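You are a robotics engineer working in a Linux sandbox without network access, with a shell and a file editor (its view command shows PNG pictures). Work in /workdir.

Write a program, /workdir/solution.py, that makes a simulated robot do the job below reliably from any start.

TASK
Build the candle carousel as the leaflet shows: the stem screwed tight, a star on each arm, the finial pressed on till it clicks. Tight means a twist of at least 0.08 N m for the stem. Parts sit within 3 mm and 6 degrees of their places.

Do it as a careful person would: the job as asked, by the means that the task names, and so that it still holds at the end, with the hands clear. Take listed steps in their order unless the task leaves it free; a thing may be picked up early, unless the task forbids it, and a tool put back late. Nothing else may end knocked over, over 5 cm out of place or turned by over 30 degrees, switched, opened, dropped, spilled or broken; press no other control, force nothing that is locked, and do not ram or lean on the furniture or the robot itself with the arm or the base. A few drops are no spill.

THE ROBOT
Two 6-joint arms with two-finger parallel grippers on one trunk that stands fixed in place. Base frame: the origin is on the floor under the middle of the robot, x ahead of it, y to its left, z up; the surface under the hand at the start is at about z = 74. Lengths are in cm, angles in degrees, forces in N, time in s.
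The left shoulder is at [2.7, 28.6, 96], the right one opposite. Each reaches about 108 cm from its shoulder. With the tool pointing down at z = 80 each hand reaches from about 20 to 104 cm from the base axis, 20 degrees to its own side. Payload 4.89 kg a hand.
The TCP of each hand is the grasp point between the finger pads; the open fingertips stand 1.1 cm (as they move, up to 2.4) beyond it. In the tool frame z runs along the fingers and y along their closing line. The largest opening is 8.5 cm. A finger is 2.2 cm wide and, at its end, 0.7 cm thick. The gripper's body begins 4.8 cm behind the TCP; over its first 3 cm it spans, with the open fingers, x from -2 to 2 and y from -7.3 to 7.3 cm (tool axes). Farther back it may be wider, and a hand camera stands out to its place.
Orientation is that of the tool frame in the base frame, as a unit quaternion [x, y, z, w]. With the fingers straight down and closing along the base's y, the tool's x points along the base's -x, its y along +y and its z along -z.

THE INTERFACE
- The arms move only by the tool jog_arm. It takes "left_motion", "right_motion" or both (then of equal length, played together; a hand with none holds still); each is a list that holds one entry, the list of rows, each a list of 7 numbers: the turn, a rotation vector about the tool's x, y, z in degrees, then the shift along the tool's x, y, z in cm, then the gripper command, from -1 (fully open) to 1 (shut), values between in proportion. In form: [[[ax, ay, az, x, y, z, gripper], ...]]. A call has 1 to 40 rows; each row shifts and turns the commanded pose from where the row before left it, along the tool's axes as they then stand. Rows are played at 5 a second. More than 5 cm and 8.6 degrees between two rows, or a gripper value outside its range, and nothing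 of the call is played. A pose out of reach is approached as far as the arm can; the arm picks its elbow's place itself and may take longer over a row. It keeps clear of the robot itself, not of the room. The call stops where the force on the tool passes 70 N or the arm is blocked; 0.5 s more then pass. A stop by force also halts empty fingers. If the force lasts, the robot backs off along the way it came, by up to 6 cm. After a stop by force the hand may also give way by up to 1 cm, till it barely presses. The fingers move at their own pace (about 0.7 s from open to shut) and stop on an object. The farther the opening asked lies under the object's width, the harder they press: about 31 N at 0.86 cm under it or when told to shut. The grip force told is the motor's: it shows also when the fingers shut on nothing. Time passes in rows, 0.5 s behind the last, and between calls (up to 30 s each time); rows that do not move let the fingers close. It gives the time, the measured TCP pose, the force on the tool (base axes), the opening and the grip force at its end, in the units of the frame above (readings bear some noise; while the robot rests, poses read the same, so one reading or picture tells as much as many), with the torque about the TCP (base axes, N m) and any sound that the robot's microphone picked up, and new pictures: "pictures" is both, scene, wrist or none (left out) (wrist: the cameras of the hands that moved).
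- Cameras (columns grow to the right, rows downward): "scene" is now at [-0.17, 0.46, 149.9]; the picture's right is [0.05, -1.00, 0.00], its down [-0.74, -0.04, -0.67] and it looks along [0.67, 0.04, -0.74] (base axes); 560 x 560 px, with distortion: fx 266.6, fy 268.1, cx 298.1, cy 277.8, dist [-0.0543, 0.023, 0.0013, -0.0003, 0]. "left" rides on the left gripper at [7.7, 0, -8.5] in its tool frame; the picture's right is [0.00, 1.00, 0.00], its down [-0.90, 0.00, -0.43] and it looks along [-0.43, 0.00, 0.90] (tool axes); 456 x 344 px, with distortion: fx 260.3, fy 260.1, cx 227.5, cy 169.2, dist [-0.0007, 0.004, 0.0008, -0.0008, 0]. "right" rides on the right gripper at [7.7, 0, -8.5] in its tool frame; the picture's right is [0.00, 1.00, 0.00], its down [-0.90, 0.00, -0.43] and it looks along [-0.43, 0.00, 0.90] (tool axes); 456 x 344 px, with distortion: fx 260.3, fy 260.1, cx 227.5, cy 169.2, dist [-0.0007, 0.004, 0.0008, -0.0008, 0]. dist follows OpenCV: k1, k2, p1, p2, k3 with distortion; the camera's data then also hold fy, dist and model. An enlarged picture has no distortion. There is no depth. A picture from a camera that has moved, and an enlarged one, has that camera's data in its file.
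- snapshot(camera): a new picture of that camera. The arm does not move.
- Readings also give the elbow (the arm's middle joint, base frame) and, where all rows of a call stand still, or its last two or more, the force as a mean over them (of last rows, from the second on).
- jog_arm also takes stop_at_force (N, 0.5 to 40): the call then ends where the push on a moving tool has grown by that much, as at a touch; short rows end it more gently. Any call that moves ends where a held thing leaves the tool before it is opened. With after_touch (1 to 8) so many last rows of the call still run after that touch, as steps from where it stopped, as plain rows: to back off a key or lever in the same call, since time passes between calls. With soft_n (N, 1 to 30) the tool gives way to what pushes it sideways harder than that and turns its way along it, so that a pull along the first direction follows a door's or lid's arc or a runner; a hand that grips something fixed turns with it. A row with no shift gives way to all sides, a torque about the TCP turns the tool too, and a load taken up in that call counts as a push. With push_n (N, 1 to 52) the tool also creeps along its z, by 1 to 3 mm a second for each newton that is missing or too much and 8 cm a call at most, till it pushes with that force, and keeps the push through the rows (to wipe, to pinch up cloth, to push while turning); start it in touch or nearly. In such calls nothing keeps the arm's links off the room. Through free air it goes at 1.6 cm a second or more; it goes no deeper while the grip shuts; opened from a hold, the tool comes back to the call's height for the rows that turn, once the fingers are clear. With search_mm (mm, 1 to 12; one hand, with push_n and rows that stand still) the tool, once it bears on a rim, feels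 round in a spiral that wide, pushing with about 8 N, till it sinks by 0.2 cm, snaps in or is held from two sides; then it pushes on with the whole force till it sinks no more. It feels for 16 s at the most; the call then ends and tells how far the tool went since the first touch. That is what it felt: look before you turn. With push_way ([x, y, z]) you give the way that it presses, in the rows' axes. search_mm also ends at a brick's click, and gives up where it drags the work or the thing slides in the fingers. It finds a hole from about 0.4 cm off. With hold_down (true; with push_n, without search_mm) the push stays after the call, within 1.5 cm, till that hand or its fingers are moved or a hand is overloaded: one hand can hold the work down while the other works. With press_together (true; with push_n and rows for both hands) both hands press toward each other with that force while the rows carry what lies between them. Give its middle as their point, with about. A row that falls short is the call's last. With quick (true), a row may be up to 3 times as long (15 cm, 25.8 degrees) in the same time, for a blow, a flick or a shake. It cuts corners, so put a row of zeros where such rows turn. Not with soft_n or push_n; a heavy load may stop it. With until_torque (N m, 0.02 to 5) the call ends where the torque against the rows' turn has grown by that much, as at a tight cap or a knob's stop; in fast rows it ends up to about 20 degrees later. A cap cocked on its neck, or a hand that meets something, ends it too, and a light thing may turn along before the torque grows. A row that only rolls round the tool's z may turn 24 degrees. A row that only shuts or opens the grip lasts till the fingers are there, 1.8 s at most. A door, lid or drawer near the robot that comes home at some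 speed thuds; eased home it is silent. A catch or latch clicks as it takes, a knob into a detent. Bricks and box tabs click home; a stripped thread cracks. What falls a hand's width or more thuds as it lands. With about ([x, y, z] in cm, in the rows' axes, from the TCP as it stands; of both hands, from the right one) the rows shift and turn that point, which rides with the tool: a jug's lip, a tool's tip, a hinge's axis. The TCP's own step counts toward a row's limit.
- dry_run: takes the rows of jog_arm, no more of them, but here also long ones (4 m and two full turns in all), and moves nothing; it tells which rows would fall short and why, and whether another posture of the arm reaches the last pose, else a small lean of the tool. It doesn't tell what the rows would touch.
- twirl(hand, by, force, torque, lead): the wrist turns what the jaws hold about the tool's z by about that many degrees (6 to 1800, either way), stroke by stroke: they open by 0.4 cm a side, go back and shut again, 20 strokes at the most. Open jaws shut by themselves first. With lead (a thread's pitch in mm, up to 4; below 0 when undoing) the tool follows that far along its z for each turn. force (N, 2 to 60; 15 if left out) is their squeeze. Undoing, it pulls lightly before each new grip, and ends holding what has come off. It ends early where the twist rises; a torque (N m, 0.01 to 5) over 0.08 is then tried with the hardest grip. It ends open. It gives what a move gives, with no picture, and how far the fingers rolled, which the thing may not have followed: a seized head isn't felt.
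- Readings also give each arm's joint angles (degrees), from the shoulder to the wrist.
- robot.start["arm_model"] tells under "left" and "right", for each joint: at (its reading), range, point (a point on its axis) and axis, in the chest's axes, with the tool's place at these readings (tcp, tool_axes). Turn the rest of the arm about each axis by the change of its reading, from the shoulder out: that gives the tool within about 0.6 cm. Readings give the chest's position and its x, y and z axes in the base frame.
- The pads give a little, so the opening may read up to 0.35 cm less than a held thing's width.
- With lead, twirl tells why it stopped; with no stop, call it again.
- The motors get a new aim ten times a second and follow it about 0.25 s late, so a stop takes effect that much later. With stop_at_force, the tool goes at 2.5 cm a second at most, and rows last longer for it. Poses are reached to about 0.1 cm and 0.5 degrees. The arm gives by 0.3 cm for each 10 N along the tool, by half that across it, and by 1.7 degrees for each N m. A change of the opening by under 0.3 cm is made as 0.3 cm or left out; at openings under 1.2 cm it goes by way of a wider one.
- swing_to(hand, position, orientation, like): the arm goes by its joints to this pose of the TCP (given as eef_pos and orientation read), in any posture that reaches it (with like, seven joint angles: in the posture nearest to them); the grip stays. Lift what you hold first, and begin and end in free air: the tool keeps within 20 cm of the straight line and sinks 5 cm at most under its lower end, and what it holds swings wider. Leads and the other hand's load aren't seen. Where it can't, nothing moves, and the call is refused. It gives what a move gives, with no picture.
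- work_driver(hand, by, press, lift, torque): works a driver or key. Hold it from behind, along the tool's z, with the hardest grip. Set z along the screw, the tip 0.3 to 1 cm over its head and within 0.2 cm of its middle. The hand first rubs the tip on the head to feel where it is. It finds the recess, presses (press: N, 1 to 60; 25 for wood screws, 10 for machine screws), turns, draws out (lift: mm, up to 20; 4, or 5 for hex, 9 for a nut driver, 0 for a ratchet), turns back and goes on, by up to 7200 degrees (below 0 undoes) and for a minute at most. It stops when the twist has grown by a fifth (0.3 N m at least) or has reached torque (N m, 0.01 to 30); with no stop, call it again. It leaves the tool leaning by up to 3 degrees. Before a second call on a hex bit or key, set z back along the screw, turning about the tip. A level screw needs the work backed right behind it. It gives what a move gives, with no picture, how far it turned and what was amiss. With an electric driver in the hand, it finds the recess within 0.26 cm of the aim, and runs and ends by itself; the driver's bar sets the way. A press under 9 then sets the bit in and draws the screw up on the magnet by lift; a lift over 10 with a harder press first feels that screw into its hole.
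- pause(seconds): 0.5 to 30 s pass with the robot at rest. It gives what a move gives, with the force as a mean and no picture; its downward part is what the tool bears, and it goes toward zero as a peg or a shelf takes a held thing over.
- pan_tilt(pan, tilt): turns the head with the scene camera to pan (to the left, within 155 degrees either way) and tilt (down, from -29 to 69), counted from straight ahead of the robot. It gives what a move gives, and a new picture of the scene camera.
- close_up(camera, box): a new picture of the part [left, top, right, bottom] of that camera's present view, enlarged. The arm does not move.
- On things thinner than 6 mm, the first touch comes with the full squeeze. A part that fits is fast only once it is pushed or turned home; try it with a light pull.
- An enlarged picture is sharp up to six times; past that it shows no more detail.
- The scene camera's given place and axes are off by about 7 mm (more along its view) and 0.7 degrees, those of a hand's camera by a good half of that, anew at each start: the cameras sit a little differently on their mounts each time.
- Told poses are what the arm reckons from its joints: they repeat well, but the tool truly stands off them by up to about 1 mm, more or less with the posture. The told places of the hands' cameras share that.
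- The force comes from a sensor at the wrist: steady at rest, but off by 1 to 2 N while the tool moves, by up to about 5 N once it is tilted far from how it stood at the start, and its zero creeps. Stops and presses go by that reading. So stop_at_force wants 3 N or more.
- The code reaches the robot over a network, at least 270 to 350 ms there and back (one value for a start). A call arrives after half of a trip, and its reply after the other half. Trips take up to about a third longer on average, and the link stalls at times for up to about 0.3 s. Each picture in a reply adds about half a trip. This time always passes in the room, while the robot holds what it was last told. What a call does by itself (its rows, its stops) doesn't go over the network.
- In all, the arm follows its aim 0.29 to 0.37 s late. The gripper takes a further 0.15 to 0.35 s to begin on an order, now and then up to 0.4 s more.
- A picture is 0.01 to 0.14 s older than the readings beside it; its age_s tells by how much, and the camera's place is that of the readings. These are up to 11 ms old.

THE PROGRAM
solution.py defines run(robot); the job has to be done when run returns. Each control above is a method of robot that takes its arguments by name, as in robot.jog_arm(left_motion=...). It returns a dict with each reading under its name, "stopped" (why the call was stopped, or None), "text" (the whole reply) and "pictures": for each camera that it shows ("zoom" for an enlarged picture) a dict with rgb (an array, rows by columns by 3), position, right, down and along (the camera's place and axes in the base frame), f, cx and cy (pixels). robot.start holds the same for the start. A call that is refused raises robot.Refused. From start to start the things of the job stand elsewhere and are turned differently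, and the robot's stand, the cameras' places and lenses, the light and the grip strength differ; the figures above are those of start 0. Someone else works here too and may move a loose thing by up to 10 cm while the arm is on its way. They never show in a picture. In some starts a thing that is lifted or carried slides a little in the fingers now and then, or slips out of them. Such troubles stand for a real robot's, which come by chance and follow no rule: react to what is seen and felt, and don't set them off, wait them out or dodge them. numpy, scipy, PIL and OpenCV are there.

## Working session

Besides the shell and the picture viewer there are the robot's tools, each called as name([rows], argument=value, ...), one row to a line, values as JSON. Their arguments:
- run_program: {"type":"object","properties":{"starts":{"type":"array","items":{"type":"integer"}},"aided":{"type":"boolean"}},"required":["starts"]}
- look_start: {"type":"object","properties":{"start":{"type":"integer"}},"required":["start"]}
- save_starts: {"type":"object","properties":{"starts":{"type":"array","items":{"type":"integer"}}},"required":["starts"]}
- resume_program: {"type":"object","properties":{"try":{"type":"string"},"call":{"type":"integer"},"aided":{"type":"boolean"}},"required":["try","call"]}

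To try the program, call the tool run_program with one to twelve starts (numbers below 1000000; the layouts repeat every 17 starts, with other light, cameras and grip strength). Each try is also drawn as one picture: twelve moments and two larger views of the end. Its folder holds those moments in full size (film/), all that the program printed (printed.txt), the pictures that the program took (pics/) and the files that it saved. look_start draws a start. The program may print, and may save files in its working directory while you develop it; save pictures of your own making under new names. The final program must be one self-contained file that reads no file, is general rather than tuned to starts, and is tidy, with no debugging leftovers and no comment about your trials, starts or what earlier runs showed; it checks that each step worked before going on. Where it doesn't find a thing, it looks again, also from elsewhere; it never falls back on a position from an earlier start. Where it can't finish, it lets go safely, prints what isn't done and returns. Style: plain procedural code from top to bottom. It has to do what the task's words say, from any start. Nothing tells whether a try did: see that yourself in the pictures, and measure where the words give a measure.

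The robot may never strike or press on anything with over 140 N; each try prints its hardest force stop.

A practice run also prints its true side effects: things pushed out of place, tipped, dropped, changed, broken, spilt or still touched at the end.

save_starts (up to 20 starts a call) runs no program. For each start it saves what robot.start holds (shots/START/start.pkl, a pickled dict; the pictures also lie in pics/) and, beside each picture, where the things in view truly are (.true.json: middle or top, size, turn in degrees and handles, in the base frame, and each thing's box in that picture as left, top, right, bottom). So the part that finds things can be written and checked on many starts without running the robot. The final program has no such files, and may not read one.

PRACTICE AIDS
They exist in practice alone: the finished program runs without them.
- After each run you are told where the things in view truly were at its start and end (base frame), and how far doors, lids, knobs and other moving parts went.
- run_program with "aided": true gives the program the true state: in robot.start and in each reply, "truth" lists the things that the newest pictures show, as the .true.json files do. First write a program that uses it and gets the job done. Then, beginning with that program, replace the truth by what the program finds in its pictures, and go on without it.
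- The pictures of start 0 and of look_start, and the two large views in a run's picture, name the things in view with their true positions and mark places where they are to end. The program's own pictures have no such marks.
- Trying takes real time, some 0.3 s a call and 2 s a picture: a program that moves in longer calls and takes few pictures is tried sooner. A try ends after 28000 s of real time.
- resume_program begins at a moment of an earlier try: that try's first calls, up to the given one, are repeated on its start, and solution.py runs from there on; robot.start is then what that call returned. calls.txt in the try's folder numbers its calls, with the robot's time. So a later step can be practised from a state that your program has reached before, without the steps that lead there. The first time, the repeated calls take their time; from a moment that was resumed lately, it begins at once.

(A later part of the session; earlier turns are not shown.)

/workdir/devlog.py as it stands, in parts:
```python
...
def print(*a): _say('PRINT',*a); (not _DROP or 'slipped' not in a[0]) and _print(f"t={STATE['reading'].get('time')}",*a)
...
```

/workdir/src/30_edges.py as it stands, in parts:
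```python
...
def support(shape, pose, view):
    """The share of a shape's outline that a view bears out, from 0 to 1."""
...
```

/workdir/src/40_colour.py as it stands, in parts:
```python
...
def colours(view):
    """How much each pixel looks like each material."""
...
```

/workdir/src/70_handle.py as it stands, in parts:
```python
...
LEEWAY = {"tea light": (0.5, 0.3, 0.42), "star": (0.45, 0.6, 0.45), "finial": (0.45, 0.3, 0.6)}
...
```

View /workdir/v/show.png

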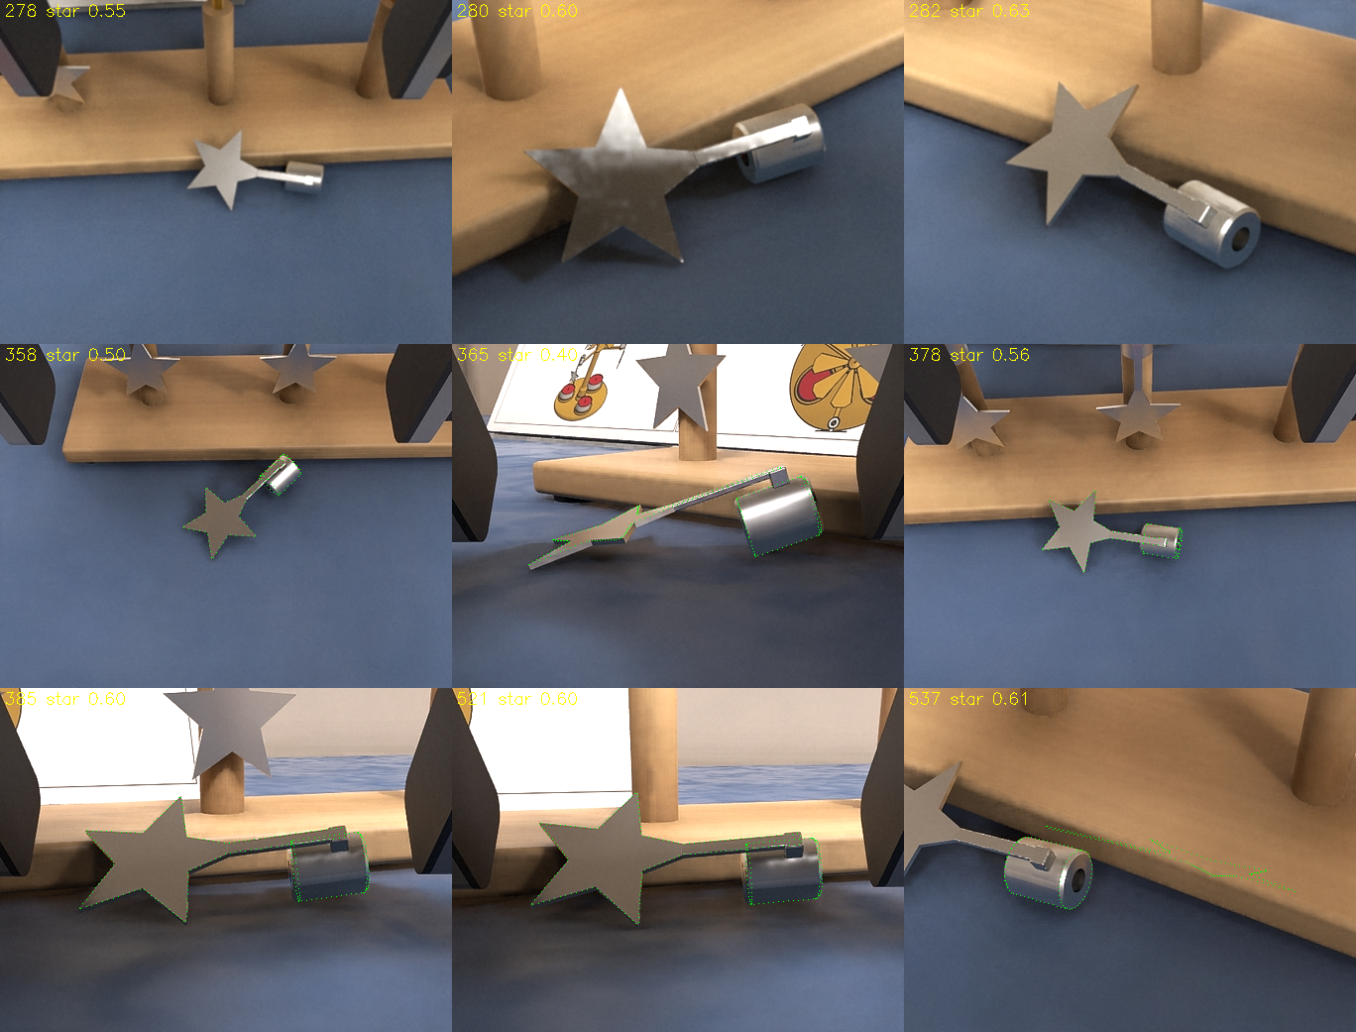

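```bash
cd /workdir
python3 - <<'E'
import re,glob,collections
C=collections.defaultdict(list)
for f in sorted(glob.glob('/workdir/runs/0[12]*/log.txt')):
    if f[14:17]<'017': continue
    L=open(f).read().split('\n')
    for i,l in enumerate(L):
        m=re.search(r'any_grip (tea light|\w+) att.* w (\S+)',l)
        if m:
            r='?'
            for k in L[i+1:i+400]:
                if 'any_grip' in k: r='unused'; break
                if 'PRINT Setback' in k: r=k.split('Setback: ')[1][-22:-1]; break
                if '] lay_out' in k: r='ok' if 'None' not in k else 'lost'; break
            C[m.groups()].append(r)
for k,v in sorted(C.items()): print(k,dict(collections.Counter(v)))
E
grep -c "any_grip none" runs/0{18,19,20,21,22,23,24,25,26}_*/log.txt | grep -v ":0"; awk '$5>0.35 || $13<3' o_star.txt; wc -l o_star.txt; for r in 024_start41 025_start54 019_start28; do grep -B1 -A12 "star slipped" runs/$r/log.txt | grep "jog_arm\|search_place (\|set_fingers" | cut -c1-120; done
```

```text
('finial', '1.5') {'?': 2}
('finial', '2.6') {'ok': 4, 'get where it was sent': 3, 'the fingers came down': 1}
('star', '1.2') {'ok': 5, 'ed out of the fingers': 1}
('star', '3.4') {'the fingers came down': 2, '?': 1}
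('star', '5.6') {'ok': 3, '?': 2, 'get where it was sent': 2, 'the fingers came down': 12, 'ed out of the fingers': 1}
('stem', '1.5') {'ok': 9, 'the fingers came down': 2, 'lost': 1}
runs/020_start0/log.txt:10
runs/020_start2/log.txt:2
runs/020_start3/log.txt:19
runs/020_start4/log.txt:10
runs/020_start8/log.txt:5
runs/023_start6/log.txt:1
runs/023_start8/log.txt:1
runs/024_start35/log.txt:2
runs/026_start56/log.txt:1
runs/026_start62/log.txt:7
41
024_start35 247 n3 s 0.38 a 0.00 b 0.00 err 18.8 near 99.0 low 75.9
024_start35 279 n3 s 0.49 a 0.00 b 0.00 err 4.5 near 99.0 low 81.1
024_start35 296 n3 s 0.40 a 0.17 b 0.32 err 15.7 near 99.0 low 76.5
024_start35 302 n3 s 0.66 a 0.00 b 0.00 err 3.4 near 99.0 low 80.7
024_start37 212 n3 s 0.36 a 0.00 b 0.00 err 31.6 near 99.0 low 84.4
024_start37 233 n3 s 0.58 a 0.04 b 0.06 err 15.8 near 99.0 low 72.6
024_start38 167 n3 s 0.41 a 0.03 b 0.06 err 15.5 near 99.0 low 78.2
024_start38 173 n3 s 0.42 a 0.10 b 0.14 err 1.0 near 99.0 low 78.8
021_start11 241 n3 s 0.61 a 0.57 b 0.61 err 0.5 near 1.4 low 73.9
021_start13 302 n3 s 0.59 a 0.36 b 0.57 err 0.5 near 1.6 low 74.0
021_start14 232 n3 s 0.59 a 0.42 b 0.52 err 0.2 near 1.4 low 74.1
021_start14 251 n3 s 0.61 a 0.48 b 0.54 err 0.2 near 0.9 low 74.1
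34 o_star.txt
[156|456.8] set_fingers 2.2 -> 2.18 F(-0.7 0.0 0.0)
[168|479.1] set_fingers 0.0 -> 1.18 F(-1.2 0.6 -0.8)
[162|392.6] set_fingers 2.2 -> 2.2 F(0.0 -1.0 -0.1)
[176|431.4] search_place (91.95 -43.49 75.71) yaw -166.9 tilt 76.9 right
[180|473.3] set_fingers 2.2 -> 2.28 F(-0.8 0.0 0.2)
[192|508.4] search_place (86.78 -33.17 75.21) yaw 2.3 tilt 105.6 right
[199|530.9] set_fingers 2.2 -> 2.19 F(-0.2 -0.1 0.7)
[211|563.2] search_place (80.26 -21.53 74.59) yaw -12.6 tilt 77.6 right
```

```bash
cd /workdir && ls && cat mk.sh && wc -l src/*.py && cat src/00_head.py src/10_geom.py src/20_shapes.py
```

```text
P0.pkl
P1.pkl
P2.pkl
P3.pkl
P4.pkl
cal1.pkl
cal1.py
d2.py
d3.py
d4.py
d5.py
d6.py
d7.py
dev_survey.py
devlog.py
dims.py
dv.py
ed.py
ld.py
lg.sh
lib0.py
lib1.py
mk.sh
mont.py
o0.txt
o1.txt
o_star.txt
old
park.pkl
pics
rec12.pkl
runs
search_set.pkl
shots
show.py
solution.py
src
src_015
src_020
src_024
src_025
start0
t_arm.py
t_bias.py
t_cast.py
t_chg.py
t_cl.py
t_col.py
t_drops.py
t_fb.py
t_fb2.py
t_fb3.py
t_fin.py
t_foot.py
t_free.py
t_grasp.py
t_hop.py
t_kin.py
t_lee.py
t_load.py
t_mkpark.py
t_mkset.py
t_ml.py
t_nat.py
t_plank.py
t_post.py
t_put.py
t_re.py
t_roll.py
t_s2.py
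t_s3.py
t_s4.py
t_sb.py
t_scores.py
t_search.py
t_seat.py
t_star.py
t_survey.py
t_three.py
t_truth.py
t_two.py
t_two2.py
t_wb.py
three.pkl
v
#!/bin/sh
# dev build: sources + logging wrapper;  "./mk.sh final" leaves the wrapper out; "./mk.sh drop 'star=2,stem=1'" forces drops
cd /workdir
python3 -c "
import glob
open('solution.py','w').write('\n\n\n'.join(open(f).read().strip('\n') for f in sorted(glob.glob('src/*.py')))+'\n')"
if [ "$1" != final ]; then sed "s/_DROP=dict(%s)/_DROP=dict($2)/" devlog.py >> solution.py; fi; python3 -c "import solution"
   27 src/00_head.py
   73 src/10_geom.py
  149 src/20_shapes.py
  220 src/30_edges.py
  101 src/40_colour.py
  281 src/50_arms.py
  223 src/60_look.py
  115 src/65_stray.py
  310 src/70_handle.py
  269 src/80_job.py
 1768 total
"""Build the candle carousel in the order of its leaflet.

Things are spotted by colour in wide pictures of the hand cameras and then measured by
matching their outlines to enlarged pictures. Lengths are in cm, angles in degrees,
and a pose is a 4 x 4 matrix in the robot's base frame.
"""

from contextlib import suppress
from itertools import product

import cv2
import numpy as np
from numpy.linalg import inv, norm
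from scipy.spatial.transform import Rotation

HANDS = ("left", "right")
TABLE = 74.0
UP = np.array([0.0, 0.0, 1.0])

# What the program knows as it goes: the robot, its last reading, and where things are.
STATE = {}


class Setback(Exception):
    """A step did not work out."""


# ---------------------------------------------------------------- geometry


def turn(vector):
    """The rotation matrix of a rotation vector."""
    return Rotation.from_rotvec(vector, degrees=True).as_matrix()


def turn_vector(axes):
    return Rotation.from_matrix(axes).as_rotvec(degrees=True)


def frame(place=(0, 0, 0), axes=np.eye(3)):
    pose = np.eye(4)
    pose[:3, :3], pose[:3, 3] = axes, place
    return pose


def upright(place, yaw=0.0):
    return frame(place, turn([0, 0, yaw]))


def spun(pose, yaw):
    """A pose turned about its own z."""
    return pose @ upright((0, 0, 0), yaw)


def shifted(pose, shift):
    return frame(pose[:3, 3] + shift, pose[:3, :3])


def moved(pose, about, change):
    """A pose shifted by change[:3] and turned by change[3:], both in the frame about."""
    return about @ frame(change[:3], turn(change[3:])) @ inv(about) @ pose


def carry(pose, points):
    return np.asarray(points, float) @ pose[:3, :3].T + pose[:3, 3]


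def heading(angle):
    return np.array([np.cos(np.radians(angle)), np.sin(np.radians(angle)), 0.0])


def azimuth(vector):
    return float(np.degrees(np.arctan2(vector[1], vector[0])))


def yaw_of(pose):
    return azimuth(pose[:3, 0])


def tilt_of(pose):
    return float(np.degrees(np.arccos(np.clip(pose[2, 2], -1, 1))))


def wrap(angle, period=360.0):
    return (angle + period / 2) % period - period / 2


def flat_distance(a, b):
    return float(np.hypot(a[0] - b[0], a[1] - b[1]))


def first(option):
    return option[0]


def spread(reach, step):
    """Evenly spaced values from -reach to reach, the smallest first."""
    return sorted(np.arange(-(reach // step), reach // step + 1) * step, key=abs)


# ---------------------------------------------------------------- the shapes of the parts
# A shape stands on its origin. Its edges are rings (x, y, z, radius), the sides of round
# walls (x, y, z0, r0, z1, r1) and lines; solids (x, y, inner, outer, z0, z1) hide edges.


def lathe(profile, x=0.0, y=0.0, smooth=()):
    """A round piece from its (radius, height) corners; the smooth ones show no ring."""
    sides = [(r0, z0, r1, z1) for (r0, z0), (r1, z1) in zip(profile, profile[1:]) if z1 > z0]
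    return {"rings": [(x, y, z, r) for k, (r, z) in enumerate(profile) if k not in smooth],
            "walls": [(x, y, z0, r0, z1, r1) for r0, z0, r1, z1 in sides if z1 - z0 > 0.15],
            "solids": [(x, y, 0, min(r0, r1), z0, z1) for r0, z0, r1, z1 in sides]}


def polyline(corners):
    return {"lines": list(zip(corners, corners[1:]))}


def join(*pieces):
    """One shape out of several pieces, with a cloud of points that marks its extent."""
    shape = {key: [item for piece in pieces for item in piece.get(key, ())]
             for key in ("rings", "walls", "lines", "solids")}
    points = [r * heading(angle) + [x, y, z] for x, y, z, r in shape["rings"] for angle in range(0, 360, 45)]
    points += [end for line in shape["lines"] for end in line]
    points += [(x, y, z) for x, y, z0, _, z1, _ in shape["walls"] for z in np.arange(z1, z0, -1.5)]
    shape["points"] = np.array(points)
    shape["middle"] = shape["points"].mean(axis=0)
    return shape


def base_shape():
    pieces = [lathe([(7.17, 0.23), (7.17, 0.77), (7.06, 0.9)]), lathe([(1.3, 0.9), (1.2, 1.6)]),
              lathe([(0.3, 1.6), (0.3, 2.5), (0.17, 2.7)], smooth=(1,))]
    for x, y, _ in (cup[:3, 3] for cup in CUPS):
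        corners = [(0.9, 2.31), (1.42, 2.31), (1.49, 2.25), (1.49, 1.985), (0.9, 1.98)]
        pieces.append({"rings": [(x, y, z, r) for z, r in corners], "solids": [(x, y, 1.97, 2.3, 0.8, 1.47)]})
    return join(*pieces)


def tea_light_shape():
    return join(lathe([(1.9, 0), (1.9, 1.5), (1.835, 1.5)]))


def stem_shape():
    return join(lathe([(1.09, 0), (1.09, 1.29), (0.738, 1.9), (0.738, 9.95), (0.69, 10)], smooth=(2,)),
                lathe([(0.245, 10), (0.245, 14.9), (0.13, 15.1)], smooth=(1, 2)))


def crown_shape():
    pieces = [lathe([(0.8, 0), (0.8, 1.735), (0.74, 1.8), (0.295, 1.8)])]
    for pin in PINS:
        x, y, _ = pin[:3, 3]
        pieces += [lathe([(0.595, 0), (0.595, 0.32)], x, y),
                   lathe([(0.2, 0.32), (0.2, 1.28), (0.07, 1.5)], x, y, smooth=(1, 2))]
        pieces += [polyline(carry(pin, [(-5.6, side, -0.02), (-0.6, side, -0.02)])) for side in (-0.22, 0.22)]
    return join(*pieces)


def star_shape():
    """The sleeve with the star hanging on its +x side."""
    corners = [(0.92, radius * np.sin(angle), radius * np.cos(angle) - 2.72)
               for angle, radius in zip(np.radians(np.arange(36, 360, 36)), [0.79, 1.8] * 5)]
    strap = [(0.14, 1.01), (0.14, -1.3)], [(-0.14, -1.3), (-0.14, 1.01), (0.14, 1.01)]
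    ends = [[(0.92, y, z) for y, z in side] for side in strap]
    sleeve = lathe([(0.62, 0), (0.62, 1.34), (0.56, 1.4), (0.25, 1.4)])
    return {**join(sleeve, polyline(ends[0] + corners + ends[1])), "sleeve": join(sleeve)}


def fan_shape():
    blade = [(0.8, 0.215), (4.3, 1.14), (4.8, 0.55), (4.8, -0.55), (4.3, -1.14), (0.8, -0.215)]
    blade = [(along, across, 0.674 + 0.45 * across) for along, across in blade]
    return join(lathe([(0.8, 0.9), (0.8, 2.335), (0.74, 2.4), (0.295, 2.4)], smooth=(0,)),
                *[polyline(carry(upright((0, 0, 0), yaw), blade)) for yaw in range(0, 360, 45)])


def finial_shape():
    return join(lathe([(0.69, 0), (0.69, 0.67)]),
                lathe([(0.68, 0.73), (0.72, 1.66), (0.445, 2.03), (0.075, 2.58)], smooth=(1, 2)))


def fingertip(gap):
    """How far the fingertips stand beyond the TCP at an opening."""
    return float(np.sqrt(5.749 ** 2 - (gap / 2 - 0.57) ** 2) - 3.32)


def pad_shape(gap, side):
    """The edges of one finger pad in the tool frame, as its hand's camera sees them."""
    tip = fingertip(gap)
    inner, front, back = (side * (gap / 2 + depth) for depth in (-0.019, 0.158, 0.66))
    return join({"lines": [((1.1, front, tip - 0.6), (1.1, front, tip - 2.9)),
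                           ((1.1, back, tip - 0.6), (1.1, back, tip - 2.9)),
                           ((1.1, front, tip - 3.7), (1.1, back, tip - 3.7)),
                           ((1.05, front, tip - 0.22), (1.05, back, tip - 0.22)),
                           ((-1.055, inner, tip - 0.6), (-1.055, inner, tip - 3.2)),
                           ((0.5, inner, tip), (-0.5, inner, tip))]})


# The seats of the tea lights on the base, and of the stars on the crown.
CUPS = [upright(4.4 * heading(yaw) + 0.9 * UP, yaw) for yaw in (0, 120, 240)]
PINS = [upright(6.4 * heading(yaw) + 0.32 * UP, yaw) for yaw in (0, 120, 240)]

# For each kind of part: the hand that takes it, its width in the fingers, the height on it
# of the pads' lowest corner, after what turn it looks the same (period; 0 if it is round) and
# fits again (pitch), how high over the table it waits, how far it slides onto its seat, and
# at what tilts it can lie.
PARTS = {
    "base": dict(shape=base_shape(), width=0.6, low=1.7, period=120, rest=0.0, entry=0.0),
    "tea light": dict(shape=tea_light_shape(), hand="right", width=3.8, low=0.65, period=0, pitch=15,
                      rest=0.0, entry=0.6, lies=(0, 20, 40, 65, 90)),
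    "stem": dict(shape=stem_shape(), hand="left", width=1.5, low=8.55, period=0, pitch=15,
                 rest=1.2, entry=0.8, lies=(0, 92)),
    "crown": dict(shape=crown_shape(), hand="left", width=1.6, low=0.6, period=120, pitch=120,
                  rest=1.2, entry=5.1, lies=(0,)),
    "star": dict(shape=star_shape(), hand="right", width=1.24, low=0.25, period=360, pitch=360,
                 rest=6.3, entry=1.6, lies=(68, 92)),
    "fan": dict(shape=fan_shape(), hand="left", width=1.6, low=1.25, period=45, pitch=15,
                rest=1.2, entry=3.3, lies=(0,), shade=[(0, 0, 0, 4.8, 0.4, 0.95)]),
    "finial": dict(shape=finial_shape(), hand="right", width=1.46, low=0.3, period=0, pitch=15,
                   rest=0.0, entry=0.7, lies=(0, 90)),
    "board": dict(shape=join(lathe([(2.0, 0), (2.0, 1.2)])), rest=0.0),
    "post": dict(shape=join(lathe([(0.6, 1.2), (0.6, 7.3)])), rest=0.0),
}


# Where a lying part can be gripped at need: a point on it, across (0) or along (90) it, the
# width there, and how much that grip is to be avoided.
SPANS = {"tea light": [((0, 0, 0.75), 0, 3.8, 0), ((0, 0, 0.75), 90, 1.5, 2)],
         "stem": [((0, 0, level), 0, 1.5, level / 4) for level in range(3, 10)],
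         "star": [((0, 0, 0.7), 0, 1.24, 0), ((0.5, 0, -1.4), 90, 5.6, 2.5), ((0.92, 0, -2.16), 0, 3.42, 6)],
         "finial": [((0, 0, 0.9), 0, 1.46, 0), ((0, 0, 1.3), 90, 2.6, 2)]}


def board(pose, length):
    """A board that runs along the y of a pose, as two rows of small round pieces."""
    along = np.linspace(-1, 1, 11) * (length / 2 - 1.6)
    return [("board", pose @ frame((x, y, 0))) for x in (-1.7, 1.7) for y in along]


def extent(kind, pose):
    return carry(pose, PARTS[kind]["shape"]["points"])


def middle_of(kind, pose):
    return carry(pose, PARTS[kind]["shape"]["middle"])


def is_lying(pose):
    return tilt_of(pose) > 25
```

```bash
cd /workdir && cat src/30_edges.py src/40_colour.py
```

```text
# ---------------------------------------------------------------- matching shapes to pictures


def make_view(picture, camera):
    """A picture with its camera's pose, its colour gradients and what blocks its sight."""
    rgb = picture["rgb"].astype(np.float32)
    grey = rgb.mean(axis=2)
    planes = np.dstack([grey, 0.7 * (rgb[..., 0] - rgb[..., 2]), 0.7 * (rgb[..., 0] - rgb[..., 1])])
    planes = cv2.GaussianBlur(planes, (0, 0), 1.0)
    scale = 8 * (cv2.GaussianBlur(grey, (0, 0), 8) + 25)[..., None]
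    return {"rgb": rgb, "camera": camera, "f": picture["f"], "middle": np.array([picture["cx"], picture["cy"]]),
            "gx": cv2.Sobel(planes, cv2.CV_32F, 1, 0) / scale, "gy": cv2.Sobel(planes, cv2.CV_32F, 0, 1) / scale,
            "boxes": [], "screens": [], "searched": False}


def project(view, points):
    local = (np.asarray(points, float) - view["camera"][:3, 3]) @ view["camera"][:3, :3]
    return view["middle"] + view["f"] * local[..., :2] / np.maximum(local[..., 2:], 0.5)


def sample(image, pixels):
    pixels = pixels.astype(np.float32)
    return cv2.remap(image, pixels[..., 0], pixels[..., 1], cv2.INTER_LINEAR)


def behind_solids(points, eye, pose, solids):
    """Which points the solids of a shape at this pose hide from the eye."""
    x, y, inner, outer, low, high = np.array(solids, float).reshape(-1, 6).T[:, :, None]
    points, eye = carry(inv(pose), points), carry(inv(pose), eye)
    px, py, (dx, dy, dz) = points[:, 0] - x, points[:, 1] - y, (eye - points + 1e-9).T

    def stretch_within(radius):
        a, b = dx ** 2 + dy ** 2, px * dx + py * dy
        root = np.sqrt(np.maximum(b ** 2 - a * (px ** 2 + py ** 2 - radius ** 2), 0))
        return (-b - root) / a, (-b + root) / a

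    faces = (low + 0.012 - points[:, 2]) / dz, (high - 0.012 - points[:, 2]) / dz
    wall, hole = stretch_within(outer - 0.012), stretch_within(inner)
    enter = np.maximum(np.maximum(np.minimum(*faces), wall[0]), 0.003)
    leave = np.minimum(np.minimum(np.maximum(*faces), wall[1]), 1.0)
    return ((enter < leave) & ((enter < hole[0]) | (leave > hole[1]))).any(axis=0)


def behind_boxes(points, eye, pose, boxes):
    """Which points these boxes, each two opposite corners in the frame pose, hide from the eye."""
    points, eye = carry(inv(pose), points), carry(inv(pose), eye)
    faces = (np.array(boxes)[:, :, None] - points) / (eye - points + 1e-9)
    enter, leave = faces.min(axis=1).max(axis=-1), faces.max(axis=1).min(axis=-1)
    return (np.maximum(enter, 0.003) < np.minimum(leave, 1.0)).any(axis=0)


def outline(shape, pose, view, spacing=5.0):
    """The visible edges of a shape: points in its own frame, their pixels and their normals."""
    eye = carry(inv(pose), view["camera"][:3, 3])
    step = spacing * norm(eye - shape["middle"]) / view["f"]
    points, ways, lines = [], [], list(shape["lines"])
    for x, y, z, radius in shape["rings"]:
        count = max(6, int(2 * np.pi * radius / step))
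        angles = np.arange(count) * 2 * np.pi / count
        cos, sin = np.cos(angles), np.sin(angles)
        points.append(np.column_stack([x + radius * cos, y + radius * sin, z + 0 * cos]))
        ways.append(np.column_stack([-sin, cos, 0 * cos]))
    for x, y, z0, r0, z1, r1 in shape["walls"]:
        cosine = (r0 + (r1 - r0) * (eye[2] - z0) / (z1 - z0)) / max(flat_distance(eye, (x, y)), 1e-6)
        for side in (-1, 1) if abs(cosine) < 1 else ():
            out = heading(azimuth(eye - [x, y, 0]) + side * np.degrees(np.arccos(cosine)))
            lines.append((r0 * out + [x, y, z0], r1 * out + [x, y, z1]))
    for start, end in lines:
        along = np.subtract(end, start)
        count = max(1, int(norm(along) / step))
        points.append(start + np.outer((np.arange(count) + 0.5) / count, along))
        ways.append(np.tile(along / norm(along), (count, 1)))
    points, ways = np.vstack(points), np.vstack(ways)
    placed, eye = carry(pose, points), view["camera"][:3, 3]
    pixels = project(view, placed)
    tangents = project(view, carry(pose, points + 0.01 * ways)) - pixels
    normals = tangents[:, ::-1] * [-1, 1] / (norm(tangents, axis=1, keepdims=True) + 1e-9)
    keep = ((pixels > 4) & (pixels < np.array(view["rgb"].shape[1::-1]) - 5)).all(axis=1)
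    for where, solids in [(pose, shape["solids"])] + view["screens"]:
        keep[keep] = ~behind_solids(placed[keep], eye, where, solids)
    for where, boxes in view["boxes"]:
        keep[keep] = ~behind_boxes(placed[keep], eye, where, boxes)
    if view["searched"]:
        # Edges that fall together count once.
        once = np.unique(np.round(pixels[keep] / spacing) @ [1, 1000], return_index=True)[1]
        keep = np.flatnonzero(keep)[once]
    return points[keep], pixels[keep], normals[keep]


def edge_strength(gx, gy, nx, ny):
    """How fast the colour changes along a normal, and how much faster than across it."""
    along, across = norm(gx * nx + gy * ny, axis=-1), norm(gy * nx - gx * ny, axis=-1)
    return along, np.maximum(along - across - 0.004, 0)


def nearest_edges(view, pixels, normals, reach):
    """For each outline point the offset along its normal to the likeliest edge, and its weight."""
    offsets = np.arange(-2.5 * reach - 1, 2.5 * reach + 1.01, 0.5 if reach < 3 else 1.0)
    spots = pixels[:, None] + normals[:, None] * offsets[:, None]
    tangents = (normals[:, ::-1] * [1, -1])[:, None]
    gx, gy = (sum(sample(view[key], spots + k * tangents) for k in (-1.5, 0, 1.5)) / 3 for key in ("gx", "gy"))
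    along, clear = edge_strength(gx, gy, normals[:, :1, None], normals[:, 1:, None])
    before, here, after = along[:, :-2], along[:, 1:-1], along[:, 2:]
    weights = ((here >= before) & (here > after)) * (clear / (clear + 0.02))[:, 1:-1]
    fine = 0.5 * (offsets[1] - offsets[0]) * (after - before) / np.maximum(2 * here - before - after, 1e-9)
    best = np.argmax(weights * np.exp(-0.5 * (offsets[1:-1] / reach) ** 2), axis=1)
    rows = np.arange(len(pixels))
    return offsets[1:-1][best] + np.clip(fine[rows, best], -1, 1), weights[rows, best]


def doubt(view):
    """How many edge points count as missing; in a search a little piece of an outline proves nothing."""
    return 30 if view["searched"] else 10


def support(shape, pose, view):
    """The share of a shape's outline that a view bears out, from 0 to 1."""
    _, pixels, normals = outline(shape, pose, view)
    if len(pixels) == 0:
        return 0.0
    offsets, weights = nearest_edges(view, pixels, normals, 1.2)
    share = float(np.sum(weights * np.exp(-0.5 * (offsets / 1.2) ** 2)) / (len(pixels) + doubt(view)))
    eye = carry(inv(pose), view["camera"][:3, 3])
    if "sleeve" in shape and abs(eye[0]) < 0.3 * norm(eye):
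        # Seen edge on, a star fits any straight edge, so its sleeve has to show as well.
        return min(share, 1.3 * support(shape["sleeve"], pose, view))
    return share


def refine(pairs, prior, about, slack, start=None, reaches=(5, 3.5, 2.5, 1.7, 1.2, 1.2)):
    """Fit one pose to (shape, view) pairs, beginning at the prior or at another start.

    slack tells how far the pose may be off the prior along and about the axes of the frame about."""
    slack = np.maximum(np.array(slack, float), 1e-4)
    offset = np.eye(4) if start is None else inv(about) @ start @ inv(prior) @ about
    change = np.concatenate([offset[:3, 3], turn_vector(offset[:3, :3])])
    for reach in reaches:
        pose = moved(prior, about, change)
        nudged = [moved(prior, about, change + 0.01 * unit) for unit in np.eye(6)]
        slopes, offsets, weights = [np.zeros((0, 6))], [[]], [[]]
        for shape, view in pairs:
            points, pixels, normals = outline(shape, pose, view, 3.0 + 1.5 * reach)
            if len(points) >= 10:
                offset, weight = nearest_edges(view, pixels, normals, reach)
                slopes.append(np.column_stack([((project(view, carry(other, points)) - pixels) * normals).sum(axis=1)
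                                               for other in nudged]) / 0.01)
                offsets.append(offset)
                weights.append(weight * min(1.0, 100 / len(points)))
        slopes, offsets, weights = np.vstack(slopes), np.concatenate(offsets), np.concatenate(weights)
        step = np.zeros(6)
        for _ in range(6):
            trust = weights / (1 + ((offsets - slopes @ step) / (0.7 * reach)) ** 2) ** 2
            step = np.linalg.solve((slopes.T * trust) @ slopes + np.diag(slack ** -2),
                                   slopes.T @ (trust * offsets) - change / slack ** 2)
        change = change + step
    return moved(prior, about, change)


def coarse_edges(view):
    """For each of twelve directions a half-size, padded map of where such edges are."""
    if "coarse" not in view:
        view["coarse"] = []
        for angle in np.arange(12) * np.pi / 12:
            clear = edge_strength(view["gx"], view["gy"], float(np.cos(angle)), float(np.sin(angle)))[1]
            strong = cv2.dilate(cv2.blur(clear / (clear + 0.03), (2, 2)), np.ones((4, 4), np.uint8))[::2, ::2]
            view["coarse"].append(np.pad(cv2.blur(strong, (2, 2)) - 0.6 * cv2.blur(strong, (13, 13)), 120))
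    return view["coarse"]


def best_slide(shape, pose, view, reach):
    """How well a shape fits when slid across the view by up to reach, and that slide."""
    camera, maps = view["camera"], coarse_edges(view)
    pixel = 2 * (carry(pose, shape["middle"]) - camera[:3, 3]) @ camera[:3, 2] / view["f"]
    span = int(np.clip(reach / pixel, 1, 120))
    _, pixels, normals = outline(shape, pose, view, 10.0)
    directions = np.round(np.arctan2(normals[:, 1], normals[:, 0]) * 12 / np.pi).astype(int) % 12
    total = np.zeros((2 * span + 1, 2 * span + 1), np.float32)
    for (u, v), direction in zip(np.round(pixels / 2).astype(int) + 120, directions):
        total += maps[direction][v - span:v + span + 1, u - span:u + span + 1]
    _, score, _, peak = cv2.minMaxLoc(total)
    return score / (len(pixels) + doubt(view)), camera[:3, :2] @ (np.array(peak) - span) * pixel


def match(shape, view, guesses, reach, slack, about=None, tries=3):
    """The pose near one of the guesses that a view bears out best, and its support.

    slack holds in the frame about on the shape; without one, in upright axes at its middle."""
    def pivot(pose):
        return frame(carry(pose, shape["middle"])) if about is None else pose @ about

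    def fit(guess, start):
        pose = refine([(shape, view)], guess, pivot(guess), slack, start)
        return support(shape, pose, view), pose, guess

    slides = sorted(((*best_slide(shape, guess, view, reach), guess) for guess in guesses), key=first, reverse=True)
    best = max([fit(guesses[0], None)] + [fit(guess, shifted(guess, shift)) for _, shift, guess in slides[:tries]],
               key=first)
    # A fit that rests on part of the outline only is shaken loose by small turns.
    for hop in np.diag([0, 0, 0, 3, 3, 5] * (np.array(slack) > 2))[3:]:
        for sign in (1, -1) if hop.any() and best[0] > 0.25 else ():
            best = max(best, fit(best[2], moved(best[1], pivot(best[1]), sign * hop)), key=first)
    return best[1], best[0]


def triangulate(shape, views, poses):
    """The one pose that looks in each view like the pose that was fitted to that view."""
    weights, pulls = 0, 0
    for view, pose in zip(views, poses):
        eye = view["camera"][:3, 3]
        rays = carry(pose, shape["points"]) - eye
        rays /= norm(rays, axis=1, keepdims=True)
        across = np.eye(3) - rays[:, :, None] * rays[:, None, :]
        weights, pulls = weights + across, pulls + across @ eye
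    points = np.linalg.solve(weights, pulls[..., None])[..., 0]
    middle = points.mean(axis=0)
    axes = Rotation.align_vectors(points - middle, shape["points"] - shape["middle"])[0].as_matrix()
    pose = frame(middle - axes @ shape["middle"], axes)
    return refine([(shape, view) for view in views], pose, frame(middle), [0.3, 0.3, 0.3, 3, 3, 3])


# ---------------------------------------------------------------- spotting things by colour
# A chart is the table seen from above, at some height, in cells of CELL cm.

CELL = 0.4
CHART = np.stack(np.meshgrid(np.arange(50, 112, CELL), np.arange(-66, 60, CELL), indexing="ij"), axis=-1)


def colours(view):
    """How much each pixel looks like each material."""
    red, green, blue = np.moveaxis(np.log(cv2.GaussianBlur(view["rgb"], (0, 0), 0.7) + 4), 2, 0)
    # The colour cast of the camera is taken out by the blue table, which fills the near half of the view.
    ruddy, yellow = (tint - np.median(tint[:len(tint) // 2]) + of_table
                     for tint, of_table in ((red - green, -0.18), (green - blue, -0.24)))

    def rising(value, low, high):
        return np.clip((value - low) / (high - low), 0, 1)

    table = rising(-ruddy - yellow, 0.12, 0.26)
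    return {"table": table, "other": 1 - table,
            "wax": rising(ruddy, 0.45, 0.75) * rising(-yellow, -0.4, -0.25),
            "brass": rising(yellow, 0.42, 0.68),
            "warm": rising(yellow, 0.0, 0.35),
            "wood": rising(yellow, 0.1, 0.24) * rising(-yellow, -0.7, -0.55)}


def chart(view, material, height):
    if (material, height) not in view["charts"]:
        places = np.dstack([CHART, np.full(CHART.shape[:2], TABLE + height)])
        view["charts"][material, height] = sample(view["colours"][material], project(view, places))
    return view["charts"][material, height]


def blank(image, pixels):
    """Set an image to zero round some pixels and between them."""
    hull = cv2.convexHull(np.round(np.clip(pixels, -2000, 2000)).astype(np.int32))
    cv2.fillConvexPoly(image, hull, 0)
    cv2.polylines(image, [hull], True, 0, 5)


def paint_out(views, points):
    """Take a thing that has been found out of the views, so that it is not taken for another."""
    for view in views:
        for material in ("wax", "brass", "warm"):
            blank(view["colours"][material], project(view, points))
        view["charts"] = {}


def circle(radius, height, angles=range(0, 360, 30)):
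    return [radius * heading(angle) + height * UP for angle in angles]


def patterns():
    """For each thing groups of (weight, material, points) that add up to about 1 where it stands."""
    plank = [(x, y, 0.7) for x in (-3, 0, 3) for y in np.linspace(-10.4, 10.4, 8)]
    border = [(x, y, 0.7) for x in (-4.6, 4.6) for y in range(-9, 10, 6)] + [(0, y, 0.7) for y in (-12, 12)] * 4
    arms = [point for radius in np.arange(0.5, 6.6, 0.75) for point in circle(radius, 1.5, (0, 120, 240))]
    gaps = [point for radius in (2, 4, 6) for point in circle(radius, 1.5, (25, 95, 145, 215, 265, 335))]
    shaft = [point for height in (1.5, 3, 5, 7, 9, 10.8) for point in circle(0.3, height, (90, 270))]
    beside = [point for height in (3, 5, 7, 9, 10.8) for point in circle(1.8, height, (90, 270))]
    blades = circle(2, 1.8) + circle(4.2, 1.8, range(0, 360, 20))
    return {
        "base": [(1, "brass", circle(6.8, 0.5) + circle(3, 0.5, range(0, 360, 60))), (-1, "brass", circle(8.0, 0.5))],
        "tea light": [(1, "wax", circle(1.3, 1.4)), (-1, "wax", circle(2.5, 1.4))],
        "stem": [(0.6, "brass", shaft), (-0.6, "brass", beside),
                 (0.5, "brass", circle(0.8, 1.5)), (-0.5, "brass", circle(1.8, 1.5))],
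        "crown": [(1, "brass", arms), (-1, "brass", gaps)],
        "fan": [(1.2, "brass", blades), (-1.2, "brass", circle(5.6, 1.8))],
        "finial": [(1, "warm", circle(0.3, 0.6, (90, 270)) + circle(0.3, 1.4, (90, 270))),
                   (-1.5, "other", circle(2.2, 1.0) + circle(3.0, 1.0))],
        "stand": [(1, "wood", plank), (-1, "brass", plank), (-1, "warm", border)],
    }


def spot(views, pattern, yaws, allowed):
    """The likeliest pose on the table of a pattern among the allowed cells, or None."""
    best = (0.3, None)
    for view in views:
        for yaw in yaws:
            score = np.zeros(CHART.shape[:2], np.float32)
            for weight, material, points in pattern:
                for x, y, height in np.array(points) @ turn([0, 0, yaw]).T:
                    cells = -round(x / CELL), -round(y / CELL)
                    score += weight / len(points) * np.roll(chart(view, material, round(height, 1)), cells, (0, 1))
            _, top, _, (column, row) = cv2.minMaxLoc(cv2.GaussianBlur(score, (0, 0), 0.5) * allowed)
            if top > best[0]:
                best = (top, upright([*CHART[row, column], TABLE], yaw))
    return best[1]


def bare_table(views):
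    """The cells where some view shows the bare table."""
    return cv2.medianBlur(np.max([chart(view, "table", 0.0) for view in views], axis=0), 3) > 0.5


def table_top(views):
    """The cells well inside the table top, with the gaps closed that things on it leave."""
    disc = cv2.getStructuringElement(cv2.MORPH_ELLIPSE, (61, 61))
    closed = cv2.morphologyEx(np.pad(bare_table(views), 35).astype(np.uint8), cv2.MORPH_CLOSE, disc)
    return cv2.erode(closed, np.ones((5, 5), np.uint8))[35:-35, 35:-35]
```

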